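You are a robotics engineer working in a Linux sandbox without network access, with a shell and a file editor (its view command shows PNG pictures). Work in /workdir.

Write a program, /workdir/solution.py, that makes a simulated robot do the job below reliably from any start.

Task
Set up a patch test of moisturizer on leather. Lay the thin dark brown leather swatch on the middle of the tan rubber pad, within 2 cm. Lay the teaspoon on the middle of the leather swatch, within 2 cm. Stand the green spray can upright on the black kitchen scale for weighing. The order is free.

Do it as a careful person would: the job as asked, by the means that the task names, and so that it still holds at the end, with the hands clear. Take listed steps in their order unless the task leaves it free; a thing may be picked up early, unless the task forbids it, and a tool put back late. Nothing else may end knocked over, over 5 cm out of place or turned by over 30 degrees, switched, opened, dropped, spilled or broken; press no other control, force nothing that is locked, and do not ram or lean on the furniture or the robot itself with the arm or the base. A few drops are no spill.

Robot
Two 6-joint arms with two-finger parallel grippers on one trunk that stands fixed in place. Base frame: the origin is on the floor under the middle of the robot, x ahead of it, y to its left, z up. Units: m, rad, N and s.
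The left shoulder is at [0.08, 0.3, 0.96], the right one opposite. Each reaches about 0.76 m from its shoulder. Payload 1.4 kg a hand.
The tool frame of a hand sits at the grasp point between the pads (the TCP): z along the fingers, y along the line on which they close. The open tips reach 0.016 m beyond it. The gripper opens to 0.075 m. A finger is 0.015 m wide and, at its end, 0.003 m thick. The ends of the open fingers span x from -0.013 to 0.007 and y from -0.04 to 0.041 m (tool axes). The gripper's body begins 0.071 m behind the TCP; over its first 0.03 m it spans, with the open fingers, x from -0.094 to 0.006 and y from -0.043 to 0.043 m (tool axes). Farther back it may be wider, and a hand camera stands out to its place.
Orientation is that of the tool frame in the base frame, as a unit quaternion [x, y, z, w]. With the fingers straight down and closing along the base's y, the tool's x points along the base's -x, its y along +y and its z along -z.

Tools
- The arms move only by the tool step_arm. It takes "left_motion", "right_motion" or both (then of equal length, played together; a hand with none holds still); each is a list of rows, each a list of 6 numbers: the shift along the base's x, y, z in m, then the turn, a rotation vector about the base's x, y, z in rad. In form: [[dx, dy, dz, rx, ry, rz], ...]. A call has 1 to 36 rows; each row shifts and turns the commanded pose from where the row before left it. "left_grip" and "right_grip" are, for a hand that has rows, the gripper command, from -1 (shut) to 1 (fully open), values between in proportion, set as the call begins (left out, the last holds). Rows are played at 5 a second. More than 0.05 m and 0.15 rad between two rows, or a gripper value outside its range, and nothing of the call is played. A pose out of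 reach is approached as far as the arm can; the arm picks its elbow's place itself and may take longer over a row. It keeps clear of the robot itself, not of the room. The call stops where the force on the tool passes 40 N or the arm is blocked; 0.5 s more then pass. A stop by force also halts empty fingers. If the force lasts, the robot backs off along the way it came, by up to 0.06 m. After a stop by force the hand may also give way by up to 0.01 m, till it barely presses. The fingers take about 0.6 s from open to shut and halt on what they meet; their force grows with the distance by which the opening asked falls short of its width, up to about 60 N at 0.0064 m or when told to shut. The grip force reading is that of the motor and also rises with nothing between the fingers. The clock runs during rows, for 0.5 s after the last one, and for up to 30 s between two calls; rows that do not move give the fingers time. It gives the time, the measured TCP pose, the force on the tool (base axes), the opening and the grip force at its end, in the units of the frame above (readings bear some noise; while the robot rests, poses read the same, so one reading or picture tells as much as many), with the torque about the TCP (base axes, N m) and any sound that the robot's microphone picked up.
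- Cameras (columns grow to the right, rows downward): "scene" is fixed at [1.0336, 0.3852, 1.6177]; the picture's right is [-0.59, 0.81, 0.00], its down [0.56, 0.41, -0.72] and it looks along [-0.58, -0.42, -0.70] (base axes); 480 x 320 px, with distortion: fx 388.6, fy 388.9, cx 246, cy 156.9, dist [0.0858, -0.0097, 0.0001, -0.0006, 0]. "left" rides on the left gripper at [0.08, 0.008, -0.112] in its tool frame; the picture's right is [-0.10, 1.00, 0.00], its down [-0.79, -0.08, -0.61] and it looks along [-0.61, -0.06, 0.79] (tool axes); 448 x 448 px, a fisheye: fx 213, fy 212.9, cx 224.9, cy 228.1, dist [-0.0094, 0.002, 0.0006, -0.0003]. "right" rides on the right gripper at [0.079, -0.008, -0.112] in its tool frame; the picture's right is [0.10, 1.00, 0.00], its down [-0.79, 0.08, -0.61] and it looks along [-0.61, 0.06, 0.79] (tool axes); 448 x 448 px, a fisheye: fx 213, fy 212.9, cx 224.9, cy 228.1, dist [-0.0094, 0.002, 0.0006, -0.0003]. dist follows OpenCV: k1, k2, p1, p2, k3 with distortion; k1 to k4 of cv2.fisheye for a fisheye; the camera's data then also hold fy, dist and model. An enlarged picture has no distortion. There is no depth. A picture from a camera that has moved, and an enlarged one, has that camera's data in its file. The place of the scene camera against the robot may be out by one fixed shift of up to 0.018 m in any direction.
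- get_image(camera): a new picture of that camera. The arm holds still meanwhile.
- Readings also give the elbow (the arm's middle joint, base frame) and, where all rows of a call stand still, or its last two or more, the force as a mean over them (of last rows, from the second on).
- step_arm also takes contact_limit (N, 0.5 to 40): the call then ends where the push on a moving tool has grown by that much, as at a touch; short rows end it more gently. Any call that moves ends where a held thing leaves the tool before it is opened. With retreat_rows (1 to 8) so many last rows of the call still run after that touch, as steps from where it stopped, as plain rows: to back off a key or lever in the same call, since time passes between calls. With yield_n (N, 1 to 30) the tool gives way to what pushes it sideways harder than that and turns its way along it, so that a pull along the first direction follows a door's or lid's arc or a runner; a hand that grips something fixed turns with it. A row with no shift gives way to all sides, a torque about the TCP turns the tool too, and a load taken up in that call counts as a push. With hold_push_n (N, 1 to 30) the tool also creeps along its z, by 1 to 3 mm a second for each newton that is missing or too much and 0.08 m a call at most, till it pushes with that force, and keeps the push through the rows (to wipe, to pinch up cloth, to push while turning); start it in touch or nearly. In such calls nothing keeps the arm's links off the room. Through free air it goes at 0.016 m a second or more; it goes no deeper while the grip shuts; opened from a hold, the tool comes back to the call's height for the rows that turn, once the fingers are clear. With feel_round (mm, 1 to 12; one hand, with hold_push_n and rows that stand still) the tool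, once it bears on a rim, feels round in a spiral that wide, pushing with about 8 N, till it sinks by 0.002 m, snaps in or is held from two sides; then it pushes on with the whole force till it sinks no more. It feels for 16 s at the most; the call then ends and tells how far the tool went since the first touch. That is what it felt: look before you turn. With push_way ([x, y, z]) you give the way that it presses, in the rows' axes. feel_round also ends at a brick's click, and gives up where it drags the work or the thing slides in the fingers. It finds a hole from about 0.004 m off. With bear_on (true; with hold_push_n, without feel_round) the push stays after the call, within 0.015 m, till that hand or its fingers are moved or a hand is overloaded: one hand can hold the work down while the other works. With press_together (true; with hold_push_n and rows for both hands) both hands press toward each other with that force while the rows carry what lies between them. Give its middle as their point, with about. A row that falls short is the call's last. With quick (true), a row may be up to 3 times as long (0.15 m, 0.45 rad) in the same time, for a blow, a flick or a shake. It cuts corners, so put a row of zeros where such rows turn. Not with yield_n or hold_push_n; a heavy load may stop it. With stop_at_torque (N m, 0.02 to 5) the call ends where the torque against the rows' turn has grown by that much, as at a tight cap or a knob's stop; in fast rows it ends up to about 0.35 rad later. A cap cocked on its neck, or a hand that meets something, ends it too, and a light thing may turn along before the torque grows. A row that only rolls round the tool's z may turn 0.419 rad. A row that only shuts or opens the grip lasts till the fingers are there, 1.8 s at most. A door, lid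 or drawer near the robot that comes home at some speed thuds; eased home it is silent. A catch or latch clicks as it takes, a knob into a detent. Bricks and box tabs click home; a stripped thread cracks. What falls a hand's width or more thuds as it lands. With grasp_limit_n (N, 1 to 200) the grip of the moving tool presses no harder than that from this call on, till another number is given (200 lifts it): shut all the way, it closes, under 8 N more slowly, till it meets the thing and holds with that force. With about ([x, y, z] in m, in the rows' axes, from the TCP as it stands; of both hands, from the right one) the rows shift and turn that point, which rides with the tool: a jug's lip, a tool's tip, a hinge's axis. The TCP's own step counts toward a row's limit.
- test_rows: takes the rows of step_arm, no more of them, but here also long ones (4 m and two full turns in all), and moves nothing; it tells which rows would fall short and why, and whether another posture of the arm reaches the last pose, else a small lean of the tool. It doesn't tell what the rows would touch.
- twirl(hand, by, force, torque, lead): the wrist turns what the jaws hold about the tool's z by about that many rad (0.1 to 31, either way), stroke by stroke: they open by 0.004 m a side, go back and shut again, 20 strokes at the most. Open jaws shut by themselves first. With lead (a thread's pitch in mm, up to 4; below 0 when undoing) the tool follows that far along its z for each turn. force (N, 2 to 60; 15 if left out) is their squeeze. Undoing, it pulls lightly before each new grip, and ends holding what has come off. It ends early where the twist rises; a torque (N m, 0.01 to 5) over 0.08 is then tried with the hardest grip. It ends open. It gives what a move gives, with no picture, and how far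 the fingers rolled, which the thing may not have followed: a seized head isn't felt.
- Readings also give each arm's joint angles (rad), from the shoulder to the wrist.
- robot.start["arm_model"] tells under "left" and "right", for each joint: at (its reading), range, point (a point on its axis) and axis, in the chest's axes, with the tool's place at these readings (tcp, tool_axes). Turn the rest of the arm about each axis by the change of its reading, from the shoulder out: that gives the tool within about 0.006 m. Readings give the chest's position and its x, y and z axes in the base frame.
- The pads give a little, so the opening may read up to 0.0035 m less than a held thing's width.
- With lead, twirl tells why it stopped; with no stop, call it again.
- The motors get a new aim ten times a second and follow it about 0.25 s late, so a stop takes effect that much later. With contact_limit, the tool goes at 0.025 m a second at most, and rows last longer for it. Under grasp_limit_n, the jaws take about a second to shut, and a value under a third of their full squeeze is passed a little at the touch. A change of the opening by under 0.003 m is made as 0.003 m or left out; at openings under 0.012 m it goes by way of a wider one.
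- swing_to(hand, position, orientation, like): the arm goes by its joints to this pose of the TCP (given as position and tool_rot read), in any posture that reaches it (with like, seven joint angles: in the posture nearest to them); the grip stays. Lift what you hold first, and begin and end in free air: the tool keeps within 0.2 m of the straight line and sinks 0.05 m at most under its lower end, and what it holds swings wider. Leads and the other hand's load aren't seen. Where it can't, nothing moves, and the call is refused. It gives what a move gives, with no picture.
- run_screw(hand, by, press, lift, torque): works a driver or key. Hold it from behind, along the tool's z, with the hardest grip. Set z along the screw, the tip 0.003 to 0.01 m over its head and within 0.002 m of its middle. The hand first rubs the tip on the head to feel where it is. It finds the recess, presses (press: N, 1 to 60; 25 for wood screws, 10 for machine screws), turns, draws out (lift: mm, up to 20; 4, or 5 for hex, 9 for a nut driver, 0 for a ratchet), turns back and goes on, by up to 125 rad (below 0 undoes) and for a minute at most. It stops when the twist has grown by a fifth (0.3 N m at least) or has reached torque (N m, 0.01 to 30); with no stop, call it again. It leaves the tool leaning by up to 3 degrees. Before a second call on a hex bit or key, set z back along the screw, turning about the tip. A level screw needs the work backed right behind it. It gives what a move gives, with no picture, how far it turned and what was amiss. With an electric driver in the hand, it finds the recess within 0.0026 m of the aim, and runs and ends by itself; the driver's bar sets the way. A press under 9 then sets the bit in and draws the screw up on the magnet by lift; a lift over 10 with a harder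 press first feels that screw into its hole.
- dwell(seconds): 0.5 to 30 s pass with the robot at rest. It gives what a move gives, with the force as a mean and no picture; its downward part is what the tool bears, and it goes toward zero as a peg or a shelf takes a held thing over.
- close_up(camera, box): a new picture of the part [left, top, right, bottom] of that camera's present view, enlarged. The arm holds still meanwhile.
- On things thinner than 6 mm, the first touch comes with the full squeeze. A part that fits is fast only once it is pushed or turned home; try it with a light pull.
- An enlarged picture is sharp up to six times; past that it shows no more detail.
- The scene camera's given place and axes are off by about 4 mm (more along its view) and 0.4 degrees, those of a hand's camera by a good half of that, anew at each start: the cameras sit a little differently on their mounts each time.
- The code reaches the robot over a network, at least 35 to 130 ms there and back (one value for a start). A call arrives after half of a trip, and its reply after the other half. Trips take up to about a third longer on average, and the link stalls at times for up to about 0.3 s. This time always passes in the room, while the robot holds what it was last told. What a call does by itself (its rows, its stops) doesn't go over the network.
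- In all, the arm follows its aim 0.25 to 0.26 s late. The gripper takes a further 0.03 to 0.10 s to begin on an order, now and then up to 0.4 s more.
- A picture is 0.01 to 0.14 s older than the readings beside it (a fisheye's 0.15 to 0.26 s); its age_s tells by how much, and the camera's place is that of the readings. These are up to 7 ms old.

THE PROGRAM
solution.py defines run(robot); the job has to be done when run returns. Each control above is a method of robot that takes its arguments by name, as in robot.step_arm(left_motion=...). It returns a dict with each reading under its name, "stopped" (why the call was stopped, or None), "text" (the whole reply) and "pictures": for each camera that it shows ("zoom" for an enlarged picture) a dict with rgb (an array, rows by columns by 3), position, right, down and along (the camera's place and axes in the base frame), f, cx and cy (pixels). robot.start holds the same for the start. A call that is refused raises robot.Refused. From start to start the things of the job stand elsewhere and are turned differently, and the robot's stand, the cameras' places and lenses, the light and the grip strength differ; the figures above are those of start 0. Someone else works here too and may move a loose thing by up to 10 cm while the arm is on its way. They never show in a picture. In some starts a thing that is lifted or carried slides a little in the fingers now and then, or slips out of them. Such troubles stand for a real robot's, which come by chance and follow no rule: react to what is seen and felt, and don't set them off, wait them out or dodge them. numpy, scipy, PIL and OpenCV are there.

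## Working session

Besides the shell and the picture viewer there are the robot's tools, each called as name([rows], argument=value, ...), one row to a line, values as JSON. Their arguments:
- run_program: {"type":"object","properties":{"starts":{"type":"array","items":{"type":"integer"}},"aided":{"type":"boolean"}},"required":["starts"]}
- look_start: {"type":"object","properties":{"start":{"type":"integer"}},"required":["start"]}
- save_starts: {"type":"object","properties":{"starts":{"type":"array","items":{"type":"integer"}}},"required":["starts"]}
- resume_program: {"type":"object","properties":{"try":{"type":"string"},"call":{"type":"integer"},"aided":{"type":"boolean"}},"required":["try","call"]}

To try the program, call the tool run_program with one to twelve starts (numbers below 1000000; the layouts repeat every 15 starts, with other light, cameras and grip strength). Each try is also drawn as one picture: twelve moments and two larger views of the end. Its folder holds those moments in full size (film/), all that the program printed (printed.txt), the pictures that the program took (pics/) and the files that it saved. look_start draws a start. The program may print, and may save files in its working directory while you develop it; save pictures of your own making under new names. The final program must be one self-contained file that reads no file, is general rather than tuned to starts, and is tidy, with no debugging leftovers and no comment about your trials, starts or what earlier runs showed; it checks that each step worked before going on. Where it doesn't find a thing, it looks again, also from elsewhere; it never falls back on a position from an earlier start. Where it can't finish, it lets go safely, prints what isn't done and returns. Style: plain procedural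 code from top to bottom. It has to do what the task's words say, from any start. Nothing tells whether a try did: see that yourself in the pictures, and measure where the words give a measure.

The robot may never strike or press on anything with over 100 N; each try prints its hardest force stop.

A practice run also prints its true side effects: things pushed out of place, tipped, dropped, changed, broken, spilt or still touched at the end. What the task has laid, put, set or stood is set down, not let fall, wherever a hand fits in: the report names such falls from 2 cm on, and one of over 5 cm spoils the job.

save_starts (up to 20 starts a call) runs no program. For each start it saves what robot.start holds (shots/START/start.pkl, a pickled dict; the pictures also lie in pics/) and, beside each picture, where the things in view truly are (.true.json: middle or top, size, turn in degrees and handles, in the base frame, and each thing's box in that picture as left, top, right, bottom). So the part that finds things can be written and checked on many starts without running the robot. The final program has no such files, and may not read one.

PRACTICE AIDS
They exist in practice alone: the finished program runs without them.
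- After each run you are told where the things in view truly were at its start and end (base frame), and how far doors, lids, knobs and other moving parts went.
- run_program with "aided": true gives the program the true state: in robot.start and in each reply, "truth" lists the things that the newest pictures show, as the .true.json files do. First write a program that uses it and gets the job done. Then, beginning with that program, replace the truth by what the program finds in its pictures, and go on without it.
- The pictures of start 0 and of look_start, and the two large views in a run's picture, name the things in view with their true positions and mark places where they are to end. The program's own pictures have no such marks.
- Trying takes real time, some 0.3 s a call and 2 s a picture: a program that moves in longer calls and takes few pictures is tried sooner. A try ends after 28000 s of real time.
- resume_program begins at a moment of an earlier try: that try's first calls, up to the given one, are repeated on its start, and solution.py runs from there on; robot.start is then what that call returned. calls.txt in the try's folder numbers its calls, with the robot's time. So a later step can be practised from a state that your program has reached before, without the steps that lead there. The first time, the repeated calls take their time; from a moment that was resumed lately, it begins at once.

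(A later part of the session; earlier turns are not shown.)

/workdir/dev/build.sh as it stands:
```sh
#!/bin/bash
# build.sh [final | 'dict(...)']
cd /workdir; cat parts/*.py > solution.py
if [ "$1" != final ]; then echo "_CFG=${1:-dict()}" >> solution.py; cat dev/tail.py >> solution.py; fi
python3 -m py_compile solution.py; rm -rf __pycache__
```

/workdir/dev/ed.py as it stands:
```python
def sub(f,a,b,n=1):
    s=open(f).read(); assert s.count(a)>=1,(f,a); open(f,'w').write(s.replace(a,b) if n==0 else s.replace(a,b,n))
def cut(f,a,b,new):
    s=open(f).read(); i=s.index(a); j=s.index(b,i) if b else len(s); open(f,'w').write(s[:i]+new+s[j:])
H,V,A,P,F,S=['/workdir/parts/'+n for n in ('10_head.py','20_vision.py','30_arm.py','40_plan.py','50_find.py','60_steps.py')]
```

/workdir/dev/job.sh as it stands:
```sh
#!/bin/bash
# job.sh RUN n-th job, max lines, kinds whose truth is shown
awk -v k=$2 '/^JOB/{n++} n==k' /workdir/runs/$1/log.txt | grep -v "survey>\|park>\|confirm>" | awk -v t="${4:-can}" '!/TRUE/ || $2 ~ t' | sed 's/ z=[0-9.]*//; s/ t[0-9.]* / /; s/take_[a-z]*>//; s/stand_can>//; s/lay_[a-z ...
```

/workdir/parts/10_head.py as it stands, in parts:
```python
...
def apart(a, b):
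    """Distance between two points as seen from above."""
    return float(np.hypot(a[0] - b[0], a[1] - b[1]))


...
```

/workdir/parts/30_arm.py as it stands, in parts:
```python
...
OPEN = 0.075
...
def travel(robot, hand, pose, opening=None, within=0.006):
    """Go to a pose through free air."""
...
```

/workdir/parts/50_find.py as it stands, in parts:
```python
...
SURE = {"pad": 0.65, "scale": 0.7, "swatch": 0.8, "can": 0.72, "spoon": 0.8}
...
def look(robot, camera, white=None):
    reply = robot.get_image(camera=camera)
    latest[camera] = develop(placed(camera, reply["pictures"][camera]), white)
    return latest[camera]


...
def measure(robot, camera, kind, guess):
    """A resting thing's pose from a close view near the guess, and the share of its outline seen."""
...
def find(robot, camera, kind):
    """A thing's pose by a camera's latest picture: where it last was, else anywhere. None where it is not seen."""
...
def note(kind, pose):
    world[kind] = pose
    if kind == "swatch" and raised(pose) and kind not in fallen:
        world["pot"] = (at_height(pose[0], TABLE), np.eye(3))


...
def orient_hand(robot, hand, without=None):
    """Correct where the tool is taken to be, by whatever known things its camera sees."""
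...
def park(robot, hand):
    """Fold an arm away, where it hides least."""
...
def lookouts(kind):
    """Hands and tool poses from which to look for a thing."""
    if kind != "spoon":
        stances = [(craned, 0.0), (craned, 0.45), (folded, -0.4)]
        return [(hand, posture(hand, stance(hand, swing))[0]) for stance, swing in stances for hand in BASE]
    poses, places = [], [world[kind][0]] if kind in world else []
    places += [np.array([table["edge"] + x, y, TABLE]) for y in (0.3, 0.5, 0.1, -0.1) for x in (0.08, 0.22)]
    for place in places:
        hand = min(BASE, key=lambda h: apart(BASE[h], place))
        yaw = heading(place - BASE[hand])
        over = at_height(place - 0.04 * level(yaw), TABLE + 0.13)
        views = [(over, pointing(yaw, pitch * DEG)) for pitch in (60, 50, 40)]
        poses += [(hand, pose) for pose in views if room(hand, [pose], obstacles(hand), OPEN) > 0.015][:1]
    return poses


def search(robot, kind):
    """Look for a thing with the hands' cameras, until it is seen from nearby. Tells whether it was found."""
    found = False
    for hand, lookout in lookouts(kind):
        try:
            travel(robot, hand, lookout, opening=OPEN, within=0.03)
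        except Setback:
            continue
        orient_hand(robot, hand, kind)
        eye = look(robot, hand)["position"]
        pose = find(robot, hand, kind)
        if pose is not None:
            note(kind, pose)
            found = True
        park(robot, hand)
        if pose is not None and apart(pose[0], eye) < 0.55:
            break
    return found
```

View /workdir/dev/m.png

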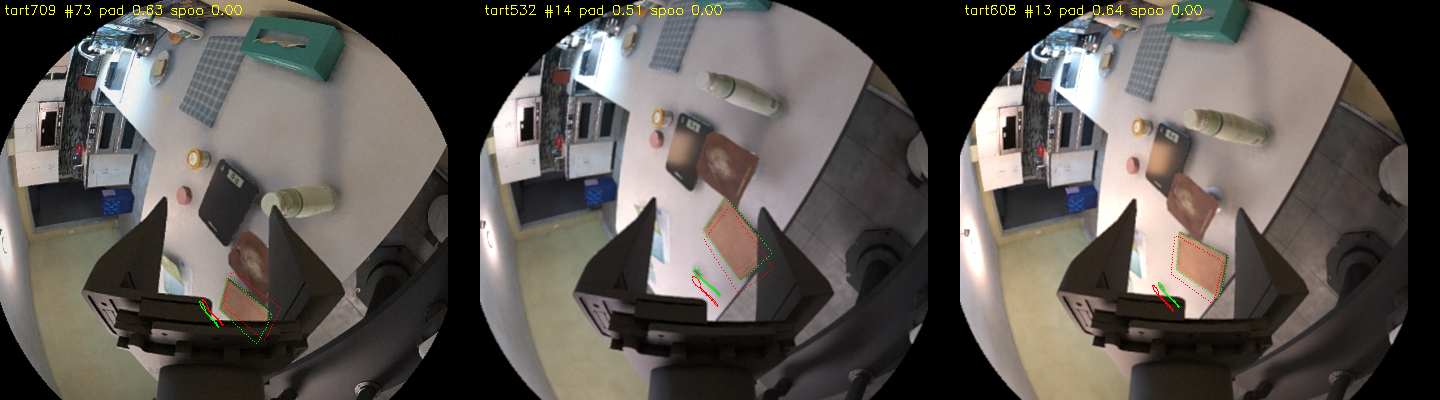

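```bash
cd /workdir && python3 - <<'E'
import sys; sys.path.insert(0,'dev')
from ed import *
sub(F,"[(craned, 0.0), (craned, 0.45), (folded, -0.4)]","[(craned, -0.35), (craned, 0.2), (folded, -0.4)]")
cut(F,'def search(',None,'''def search(robot, kind):
    """Look for a thing with the hands' cameras, until it is seen clearly from nearby. Tells whether it was found."""
    best, best_worth = None, 0.0
    for hand, lookout in lookouts(kind):
        try:
            travel(robot, hand, lookout, opening=OPEN, within=0.03)
        except Setback:
            continue
        orient_hand(robot, hand, kind)
        eye = look(robot, hand)["position"]
        pose = find(robot, hand, kind)
        worth = measure(robot, hand, kind, pose)[1] - max(apart(pose[0], eye) - 0.5, 0) if pose else 0.0
        if worth > best_worth:
            best, best_worth = pose, worth
        park(robot, hand)
        if best_worth >= SURE[kind]:
            break
    if best is not None:
        note(kind, best)
    return best is not None
''')
E
rm -rf dev/__pycache__; dev/build.sh "dict(blind=['scale','can','swatch','scale','can','spoon','spoon','spoon'])"
```

```text
(no output)
```

run_program(starts=[709,532,608], aided=true)

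```text
start 709: the program ran to its end; ended at 404 s after 283 calls; force stops 0; side effects: none; picture: runs/046_start709/film.png
truly, at the start (base frame, m): dry leather swatch middle [0.46, -0.12, 1.01], turned -90.0 degrees; silicone swatch pad middle [0.429, 0.117, 0.92], turned -73.0 degrees; teaspoon middle [0.523, 0.321, 0.921], turned 0.0 degrees; aloe moisturizer spray middle [0.449, -0.313, 1.009], turned -124.0 degrees; kitchen scale pan top [0.68, -0.105, 0.932], turned 0.0 degrees; aloe spray collar middle [0.449, -0.313, 1.111], turned to 0.0 degrees (shut 0.0, open 35.0); aloe spray button middle [0.449, -0.313, 1.126], slid to -0.0 (shut 0.0, open 0.004); envelope middle [0.695, 0.335, 0.914], its own corners [[0.605, 0.43, 0.914], [0.687, 0.204, 0.917], [0.785, 0.24, 0.917], [0.703, 0.466, 0.914]], 100% lying open; cotton bud pot middle [0.46, -0.12, 0.961], turned -90.0 degrees
truly, at the end (base frame, m): dry leather swatch middle [0.43, 0.12, 0.927], turned -92.0 degrees; silicone swatch pad middle [0.429, 0.117, 0.92], turned -73.0 degrees; teaspoon middle [0.431, 0.119, 0.935], turned -11.0 degrees; aloe moisturizer spray middle [0.689, -0.107, 1.027], turned -97.0 degrees; kitchen scale pan top [0.68, -0.105, 0.932], turned 0.0 degrees; envelope middle [0.695, 0.335, 0.914], its own corners [[0.605, 0.43, 0.914], [0.687, 0.204, 0.917], [0.785, 0.24, 0.917], [0.703, 0.466, 0.914]], 100% lying open; cotton bud pot middle [0.46, -0.12, 0.962], turned -90.0 degrees
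truly, parts that move: aloe spray collar turns from 0 (shut) to 35 (open) degrees: 0 at the start, 0 to 0 on the way, 0 at the end; aloe spray button slides from 0 (shut) to 4 (open) mm: -0 at the start, -0 to -0 on the way, -0 at the end; kitchen scale tare button slides from 0 (shut) to 2 (open) mm: -0 at the start, -0 to -0 on the way, -0 at the end
the swatch has been moved

start 532: the program ran to its end; ended at 743 s after 510 calls; force stops 0; side effects: spray can aloe tipped; spray can aloe was dropped, not set down; picture: runs/046_start532/film.png
truly, at the start (base frame, m): dry leather swatch middle [0.61, -0.27, 1.01], turned -90.0 degrees; silicone swatch pad middle [0.549, -0.07, 0.92], turned 80.0 degrees; teaspoon middle [0.561, 0.15, 0.921], turned 0.0 degrees; aloe moisturizer spray middle [0.612, -0.43, 1.009], turned 142.0 degrees; kitchen scale pan top [0.83, -0.186, 0.932], turned 0.0 degrees; cotton bud pot middle [0.61, -0.27, 0.961], turned -90.0 degrees; aloe spray collar middle [0.612, -0.43, 1.111], turned to 0.0 degrees (shut 0.0, open 35.0); aloe spray button middle [0.612, -0.43, 1.126], slid to -0.0 (shut 0.0, open 0.004); kitchen scale middle [0.83, -0.204, 0.923], turned 0.0 degrees
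truly, at the end (base frame, m): dry leather swatch middle [0.548, -0.07, 0.927], turned -91.0 degrees; silicone swatch pad middle [0.549, -0.07, 0.92], turned 80.0 degrees; teaspoon middle [0.552, -0.067, 0.935], turned 24.0 degrees; aloe moisturizer spray middle [0.875, -0.622, 0.94], turned 122.0 degrees; kitchen scale pan top [0.83, -0.186, 0.932], turned 0.0 degrees; cotton bud pot middle [0.61, -0.27, 0.962], turned -90.0 degrees
truly, parts that move: aloe spray collar turns from 0 (shut) to 35 (open) degrees: 0 at the start, 0 to 0 on the way, 0 at the end; aloe spray button slides from 0 (shut) to 4 (open) mm: -0 at the start, -0 to -0 on the way, -0 at the end; kitchen scale tare button slides from 0 (shut) to 2 (open) mm: -0 at the start, -0 to -0 on the way, -0 at the end
the swatch has been moved
no way to stand the can on the scale
no way to stand the can on the scale
no way to stand the can on the scale
no way to stand the can on the scale
no way to stand the can on the scale
the can has slid down in the fingers
the can has slid down in the fingers
the can has shifted in the fingers
no way to stand the can on the scale
no way to stand the can on the scale
no way to stand the can on the scale
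no way to stand the can on the scale
the can has slipped out of the right hand
no way to take up the lying can
no way to take up the lying can
no way to take up the lying can
no way to take up the lying can
no way to take up the lying can
the spoon has slipped out of the right hand
Not done: the can on the scale

start 608: the program ran to its end; ended at 381 s after 234 calls; force stops 0; side effects: none; picture: runs/046_start608/film.png
truly, at the start (base frame, m): dry leather swatch middle [0.61, -0.17, 1.01], turned -90.0 degrees; silicone swatch pad middle [0.558, 0.035, 0.92], turned 111.0 degrees; teaspoon middle [0.609, 0.298, 0.921], turned 0.0 degrees; aloe moisturizer spray middle [0.57, -0.382, 1.009], turned 98.0 degrees; kitchen scale pan top [0.83, -0.163, 0.932], turned 0.0 degrees; cotton bud pot middle [0.61, -0.17, 0.961], turned -90.0 degrees; aloe spray collar middle [0.57, -0.382, 1.111], turned to 0.0 degrees (shut 0.0, open 35.0); aloe spray button middle [0.57, -0.382, 1.126], slid to -0.0 (shut 0.0, open 0.004); envelope middle [0.845, 0.285, 0.914], its own corners [[0.755, 0.38, 0.914], [0.837, 0.154, 0.917], [0.935, 0.19, 0.917], [0.853, 0.416, 0.914]], 100% lying open
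truly, at the end (base frame, m): dry leather swatch middle [0.555, 0.034, 0.927], turned -63.0 degrees; silicone swatch pad middle [0.558, 0.035, 0.92], turned 111.0 degrees; teaspoon middle [0.561, 0.031, 0.935], turned -3.0 degrees; aloe moisturizer spray middle [0.789, -0.192, 1.027], turned 121.0 degrees; kitchen scale pan top [0.83, -0.163, 0.932], turned 0.0 degrees
truly, parts that move: aloe spray collar turns from 0 (shut) to 35 (open) degrees: 0 at the start, 0 to 0 on the way, 0 at the end; aloe spray button slides from 0 (shut) to 4 (open) mm: -0 at the start, -0 to -0 on the way, -0 at the end; kitchen scale tare button slides from 0 (shut) to 2 (open) mm: -0 at the start, -0 to -0 on the way, -0 at the end
the left hand does not see the spoon where it should be
```

```bash
cd /workdir && for s in 709 532 608; do grep "FOUND\|PRINT\|^JOB" runs/046_start$s/log.txt | grep -v "FOUND scene pad" | sed "s/ {.*//; s/FOUND //; s/[][(),']//g; s/scene/S/; s/left/L/; s/right/R/" | tr '\n' '|' | cut -c1-1500; echo; echo; done
```

```text
S scale 695 -128 914 0|S swatch 474 -123 1009 0|S can 463 -315 914 1|S spoon 536 311 914 0|L scale 704 -138 914 1|L swatch 476 -135 1009 -1|L can None|R can 464 -332 914 0|L spoon None|L spoon 535 315 914 0|JOB swatch|PRINT the swatch has been moved|S scale 695 -127 914 0|S swatch 474 -123 1009 0|S can 463 -315 914 1|S spoon 534 311 914 0|L scale 699 -130 914 1|L can 487 -522 940 97|R can 464 -318 914 0|L can None|R can None|L can 465 -326 914 0|R can 465 -321 914 -1|L spoon 537 315 914 0|JOB swatch|S scale 695 -129 914 0|S swatch 444 112 926 -2|S can 464 -315 914 1|S spoon 534 311 914 0|L spoon 538 317 914 0|JOB can|S scale 695 -129 914 0|S swatch 444 112 926 -2|S can 703 -110 932 27|S spoon 534 311 914 0|JOB spoon|S scale 695 -130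 914 0|S swatch 444 112 926 -2|S can 702 -110 932 28|S spoon 445 112 928 -11|


S scale 811 -187 914 0|S swatch 594 -253 1009 179|S can 597 -406 914 -4|S spoon 544 161 914 1|L scale 813 -190 914 0|R scale None|L scale 817 -196 914 179|R scale None|L scale None|R scale None|L swatch 591 -264 1009 -1|R swatch 594 -262 1009 1|L can None|R can None|L can None|R can 593 -425 914 0|L spoon 553 170 914 -2|JOB swatch|PRINT the swatch has been moved|S scale 811 -187 914 0|S swatch 593 -251 1009 0|S can 597 -407 914 2|S spoon 544 161 914 1|L scale 813 -190 914 0|L can None|R can None|L can None|R can 594 -414 914 0|L spoon 553 169 914 0|JOB swatch|S scale 811 -187 914 0|S swatch 533 -56 926 -1|S can 597 -407 914 2|S spoon 546 161 914 1|L spoon 547 166 914 1|JOB can|PRINT no way to stand the can on the scale|S scale 811 -187 914 0|S swatch 533 -56 926 -1|S spoon 544 161 914 1|PRINT no way to stand the can on the scale|S scale 811 -187 914 0|S swatch 533 -56 926 -1|S spoon 545 161 914 1|PRINT no way to stand the can on the scale|S scale 811 -187 914 0|S swatch 533 -56 926 -1|S spoon 544 161 914 0|PRINT no way to stand the can on the scale|S scale 811 -187 914 0|S swatch 533 -56 926 -1|S spoon 544 161 914 0|PRINT no way to stand the can on the scale|S scale 811 -187 914 0|S swatch 533 -56 926 -1|S can 606 -406 914 3|S spoon 544 161 914 1|JOB can|PRINT the can has slid down in the fingers|S scale 811 -187 914 0|S swatch 533 -56 926 -1|S can 601 -404 914 5|S spoon 544 161 914 1|JOB can|PRINT the can has slid down in the fingers|S scale 811 -187 914 0|S swatch 533 -56 9


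S scale 833 -171 914 0|S swatch 613 -158 1009 0|S can 573 -370 914 0|S spoon 612 307 914 0|L scale 839 -167 914 1|R scale 789 537 914 25|L scale 834 -169 914 -1|R scale 1074 87 914 -6|L scale None|R scale None|L swatch 615 -159 1009 -1|L can None|R can 571 -373 914 1|L spoon 611 316 914 0|JOB swatch|S scale 833 -171 914 0|S swatch 557 43 926 27|S can 573 -370 914 0|S spoon 612 307 914 0|L scale 840 -168 914 1|L can 630 -591 940 104|R can 582 -374 914 0|L spoon 616 325 914 0|JOB can|S scale 833 -171 914 0|S swatch 557 44 926 27|S can 791 -180 932 26|S spoon 612 307 914 0|L spoon 619 328 914 0|JOB spoon|PRINT the L hand does not see the spoon where it should be|S scale 833 -171 914 0|S swatch 557 44 926 27|S can 791 -180 932 25|S spoon 576 367 914 -3|JOB spoon|S scale 833 -171 914 0|S swatch 558 44 926 27|S can 791 -180 932 24|S spoon 565 41 928 -3|
```

```bash
cd /workdir && dev/job.sh 046_start532 3 24 can 150 | grep -v " lower "; echo ...; dev/job.sh 046_start532 6 70 can 150 | grep -v "FOUND\|zoom find"
```

```text
JOB can {'pad': '[532 -57 914]', 'scale': '[811 -187 914]', 'swatch': '[533 -56 926]', 'pot': '[593 -251 914]', 'can': '[597 -407 914]', 'spoon': '[54
c145 travel r n10 d=[218 -55 -29] p=[498 -385 1057] F=[0.5, 0.5, -0.6] gap=0.075/0.0 
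  fit#308 hand locate_hand scale=0.39 can=0.80 at [367 -388 1011] d=[-11 -19 19] rot=[-2.6  1.5  2.8]
  fit#309 hand locate_hand can=0.72 at [586 -419 930] d=[0 0 1] rot=[ 0. -0.  0.]
c147 move r n4 d=[35 -21 -8] p=[541 -396 1027] F=[-5.8, 1.3, -0.7] gap=0.075/0.0 
c148 move r n2 d=[1 -0 5] p=[543 -397 1032] F=[-3.0, 1.0, 1.0] gap=0.075/0.1 
  fit#310 hand locate_hand scale=0.31 can=0.83 at [426 -377 971] d=[4 2 2] rot=[ 0.1  1.1 -0.2]
  fit#311 hand locate_hand can=0.70 at [600 -405 913] d=[0 -0 1] rot=[-0.  0. -0.]
c150 move r n2 d=[15 0 0] p=[552 -400 1033] F=[-4.1, 0.4, -0.8] gap=0.075/0.0 
c151 move r n6 d=[45 -7 -1] p=[597 -406 1034] F=[-2.2, -0.9, 0.1] gap=0.075/0.1 
  fit#312 hand locate_hand scale=0.45 can=0.80 at [475 -384 969] d=[-1 6 -1] rot=[-0.1  0.3  0.5]
  fit#313 hand locate_hand can=0.71 at [595 -400 913] d=[-0 0 0] rot=[-0.1 -0.   0. ]
c153 move r n2 d=[-1 7 -3] p=[599 -408 1033] F=[1.5, -0.7, 2.0] gap=0.075/0.0 
c154 grip r n7 d=[0 0 0] p=[599 -408 1033] F=[-0.33, -0.36, 0.81] gap=0.0498/60.4 
    TRUE can [0.612, -0.428, 1.01] 142.0 1 [0.914, 1.106]
c155 move r n4 d=[0 0 40] p=[595 -407 1036] F=[-0.1, 1.0, -5.3] gap=0.0498/60.2 
    TRUE can [0.605, -0.426, 1.011] 142.0 5 [0.913, 1.11]
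c156 move r n4 d=[4 -1 38] p=[599 -408 1065] F=[0.3, 0.0, -4.2] gap=0.0498/60.4 
    TRUE can [0.61, -0.428, 1.039] 142.0 2 [0.942, 1.136]
c157 move r n2 d=[0 -0 9] p=[600 -408 1075] F=[1.0, -0.2, -4.1] gap=0.0498/60.0 
    TRUE can [0.613, -0.428, 1.049] 142.0 1 [0.953, 1.145]
PRINT no way to stand the can on the scale
c158 move r n3 d=[0 0 20] p=[602 -409 1096] F=[1.4, -0.5, -4.8] gap=0.0498/60.3 
    TRUE can [0.616, -0.429, 1.07] 142.0 1 [0.974, 1.166]
...
JOB can {'pad': '[532 -57 914]', 'scale': '[811 -187 914]', 'swatch': '[533 -56 926]', 'pot': '[593 -251 914]', 'can': '[605 -408 914]', 'spoon': '[54
c266 travel r n11 d=[224 -59 -4] p=[507 -388 1061] F=[0.2, -0.1, 2.7] gap=0.075/0.1 
c267 travel>move r n2 d=[0 -0 -9] p=[507 -389 1053] F=[0.2, -0.7, 2.5] gap=0.075/0.1 
  fit#375 hand locate_hand scale=0.37 can=0.75 at [385 -376 984] d=[-11 -3 11] rot=[-2.7  3.8 -0.7]
  fit#376 hand locate_hand can=0.60 at [589 -416 914] d=[-0 0 0] rot=[ 0.  -0.1 -0. ]
c269 move r n4 d=[38 -9 -17] p=[550 -397 1027] F=[-7.3, 1.8, -1.2] gap=0.075/0.0 
c270 move r n2 d=[2 -0 5] p=[551 -398 1031] F=[-3.5, 0.3, -0.8] gap=0.075/0.0 
  fit#377 hand locate_hand scale=0.43 can=0.82 at [440 -383 948] d=[1 -0 -3] rot=[0.1 0.3 0.3]
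  fit#378 hand locate_hand can=0.69 at [606 -408 909] d=[1 -0 -1] rot=[-0. -0.  0.]
c272 move r n2 d=[11 -2 -3] p=[561 -400 1034] F=[-4.0, 0.2, -1.0] gap=0.075/0.0 
c273 move r n6 d=[44 -8 -2] p=[604 -409 1032] F=[-5.4, 1.1, -1.0] gap=0.075/0.1 
  fit#379 hand locate_hand scale=0.40 can=0.77 at [496 -394 952] d=[3 -0 -1] rot=[-0.6  0.6  0.2]
  fit#380 hand locate_hand can=0.64 at [609 -408 913] d=[1 0 1] rot=[ 0.1 -0.1  0. ]
c275 move r n2 d=[5 2 -1] p=[606 -408 1032] F=[-4.1, 0.7, -0.1] gap=0.075/0.0 
c276 grip r n7 d=[0 0 0] p=[606 -408 1033] F=[-4.27, 0.62, 0.0] gap=0.0501/59.8 
    TRUE can [0.621, -0.428, 1.01] 147.0 2 [0.914, 1.107]
c277 move r n4 d=[0 0 40] p=[606 -408 1035] F=[0.1, -0.4, -5.8] gap=0.0501/59.9 
    TRUE can [0.618, -0.427, 1.011] 147.0 5 [0.913, 1.11]
c278 move r n4 d=[-0 -0 38] p=[606 -407 1064] F=[-0.5, 0.1, -4.9] gap=0.0501/59.9 
    TRUE can [0.62, -0.426, 1.039] 147.0 3 [0.942, 1.136]
c279 move r n2 d=[-0 -1 9] p=[607 -409 1075] F=[1.6, -0.6, -2.4] gap=0.0501/59.4 
    TRUE can [0.623, -0.427, 1.05] 147.0 2 [0.953, 1.146]
c280 travel r n36 d=[145 236 16] p=[751 -171 1107] F=[2.9, 0.4, -1.2] gap=0.0501/59.7 
    TRUE can [0.768, -0.194, 1.08] 161.0 3 [0.983, 1.178]
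c281 travel r n1 d=[0 0 0] p=[752 -173 1107] F=[-4.31, -1.19, -2.55] gap=0.0501/59.8 
  fit#382 hand see_load can=0.72 at [748 -170 1104] d=[-4 3 -3] rot=[-0.2 -5.1  0. ]
  fit#383 zoom see_load can=0.00 at [752 -173 1107] d=[0 0 0] rot=[0. 0. 0.]
PRINT the can has shifted in the fingers
c285 move r n3 d=[0 0 20] p=[752 -174 1126] F=[-7.7, -2.9, -3.3] gap=0.0501/58.9 
    TRUE can [0.765, -0.192, 1.095] 161.0 3 [0.997, 1.192]
    TRUE can [0.765, -0.192, 1.094] 161.0 3 [0.997, 1.192]
PRINT no way to stand the can on the scale
c291 move r n3 d=[0 0 20] p=[752 -174 1126] F=[-4.3, -1.0, -2.6] gap=0.0501/59.4  right hand out of reach, approached as far as the arm can: row 1 (ro
c292 travel r n35 d=[-147 -234 -53] p=[601 -405 1076] F=[-0.5, 0.1, -0.5] gap=0.0501/59.9 
    TRUE can [0.616, -0.421, 1.052] 147.0 1 [0.956, 1.148]
PRINT no way to stand the can on the scale
c298 move r n3 d=[0 0 20] p=[603 -405 1086] F=[-1.5, 1.0, -4.7] gap=0.0501/59.2 
    TRUE can [0.617, -0.422, 1.061] 147.0 2 [0.965, 1.158]
c299 travel r n2 d=[3 -3 -13] p=[604 -407 1088] F=[1.2, 0.3, 2.2] gap=0.0501/60.2 
    TRUE can [0.621, -0.423, 1.064] 147.0 1 [0.968, 1.161]
    TRUE can [0.621, -0.423, 1.064] 147.0 1 [0.967, 1.16]
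```

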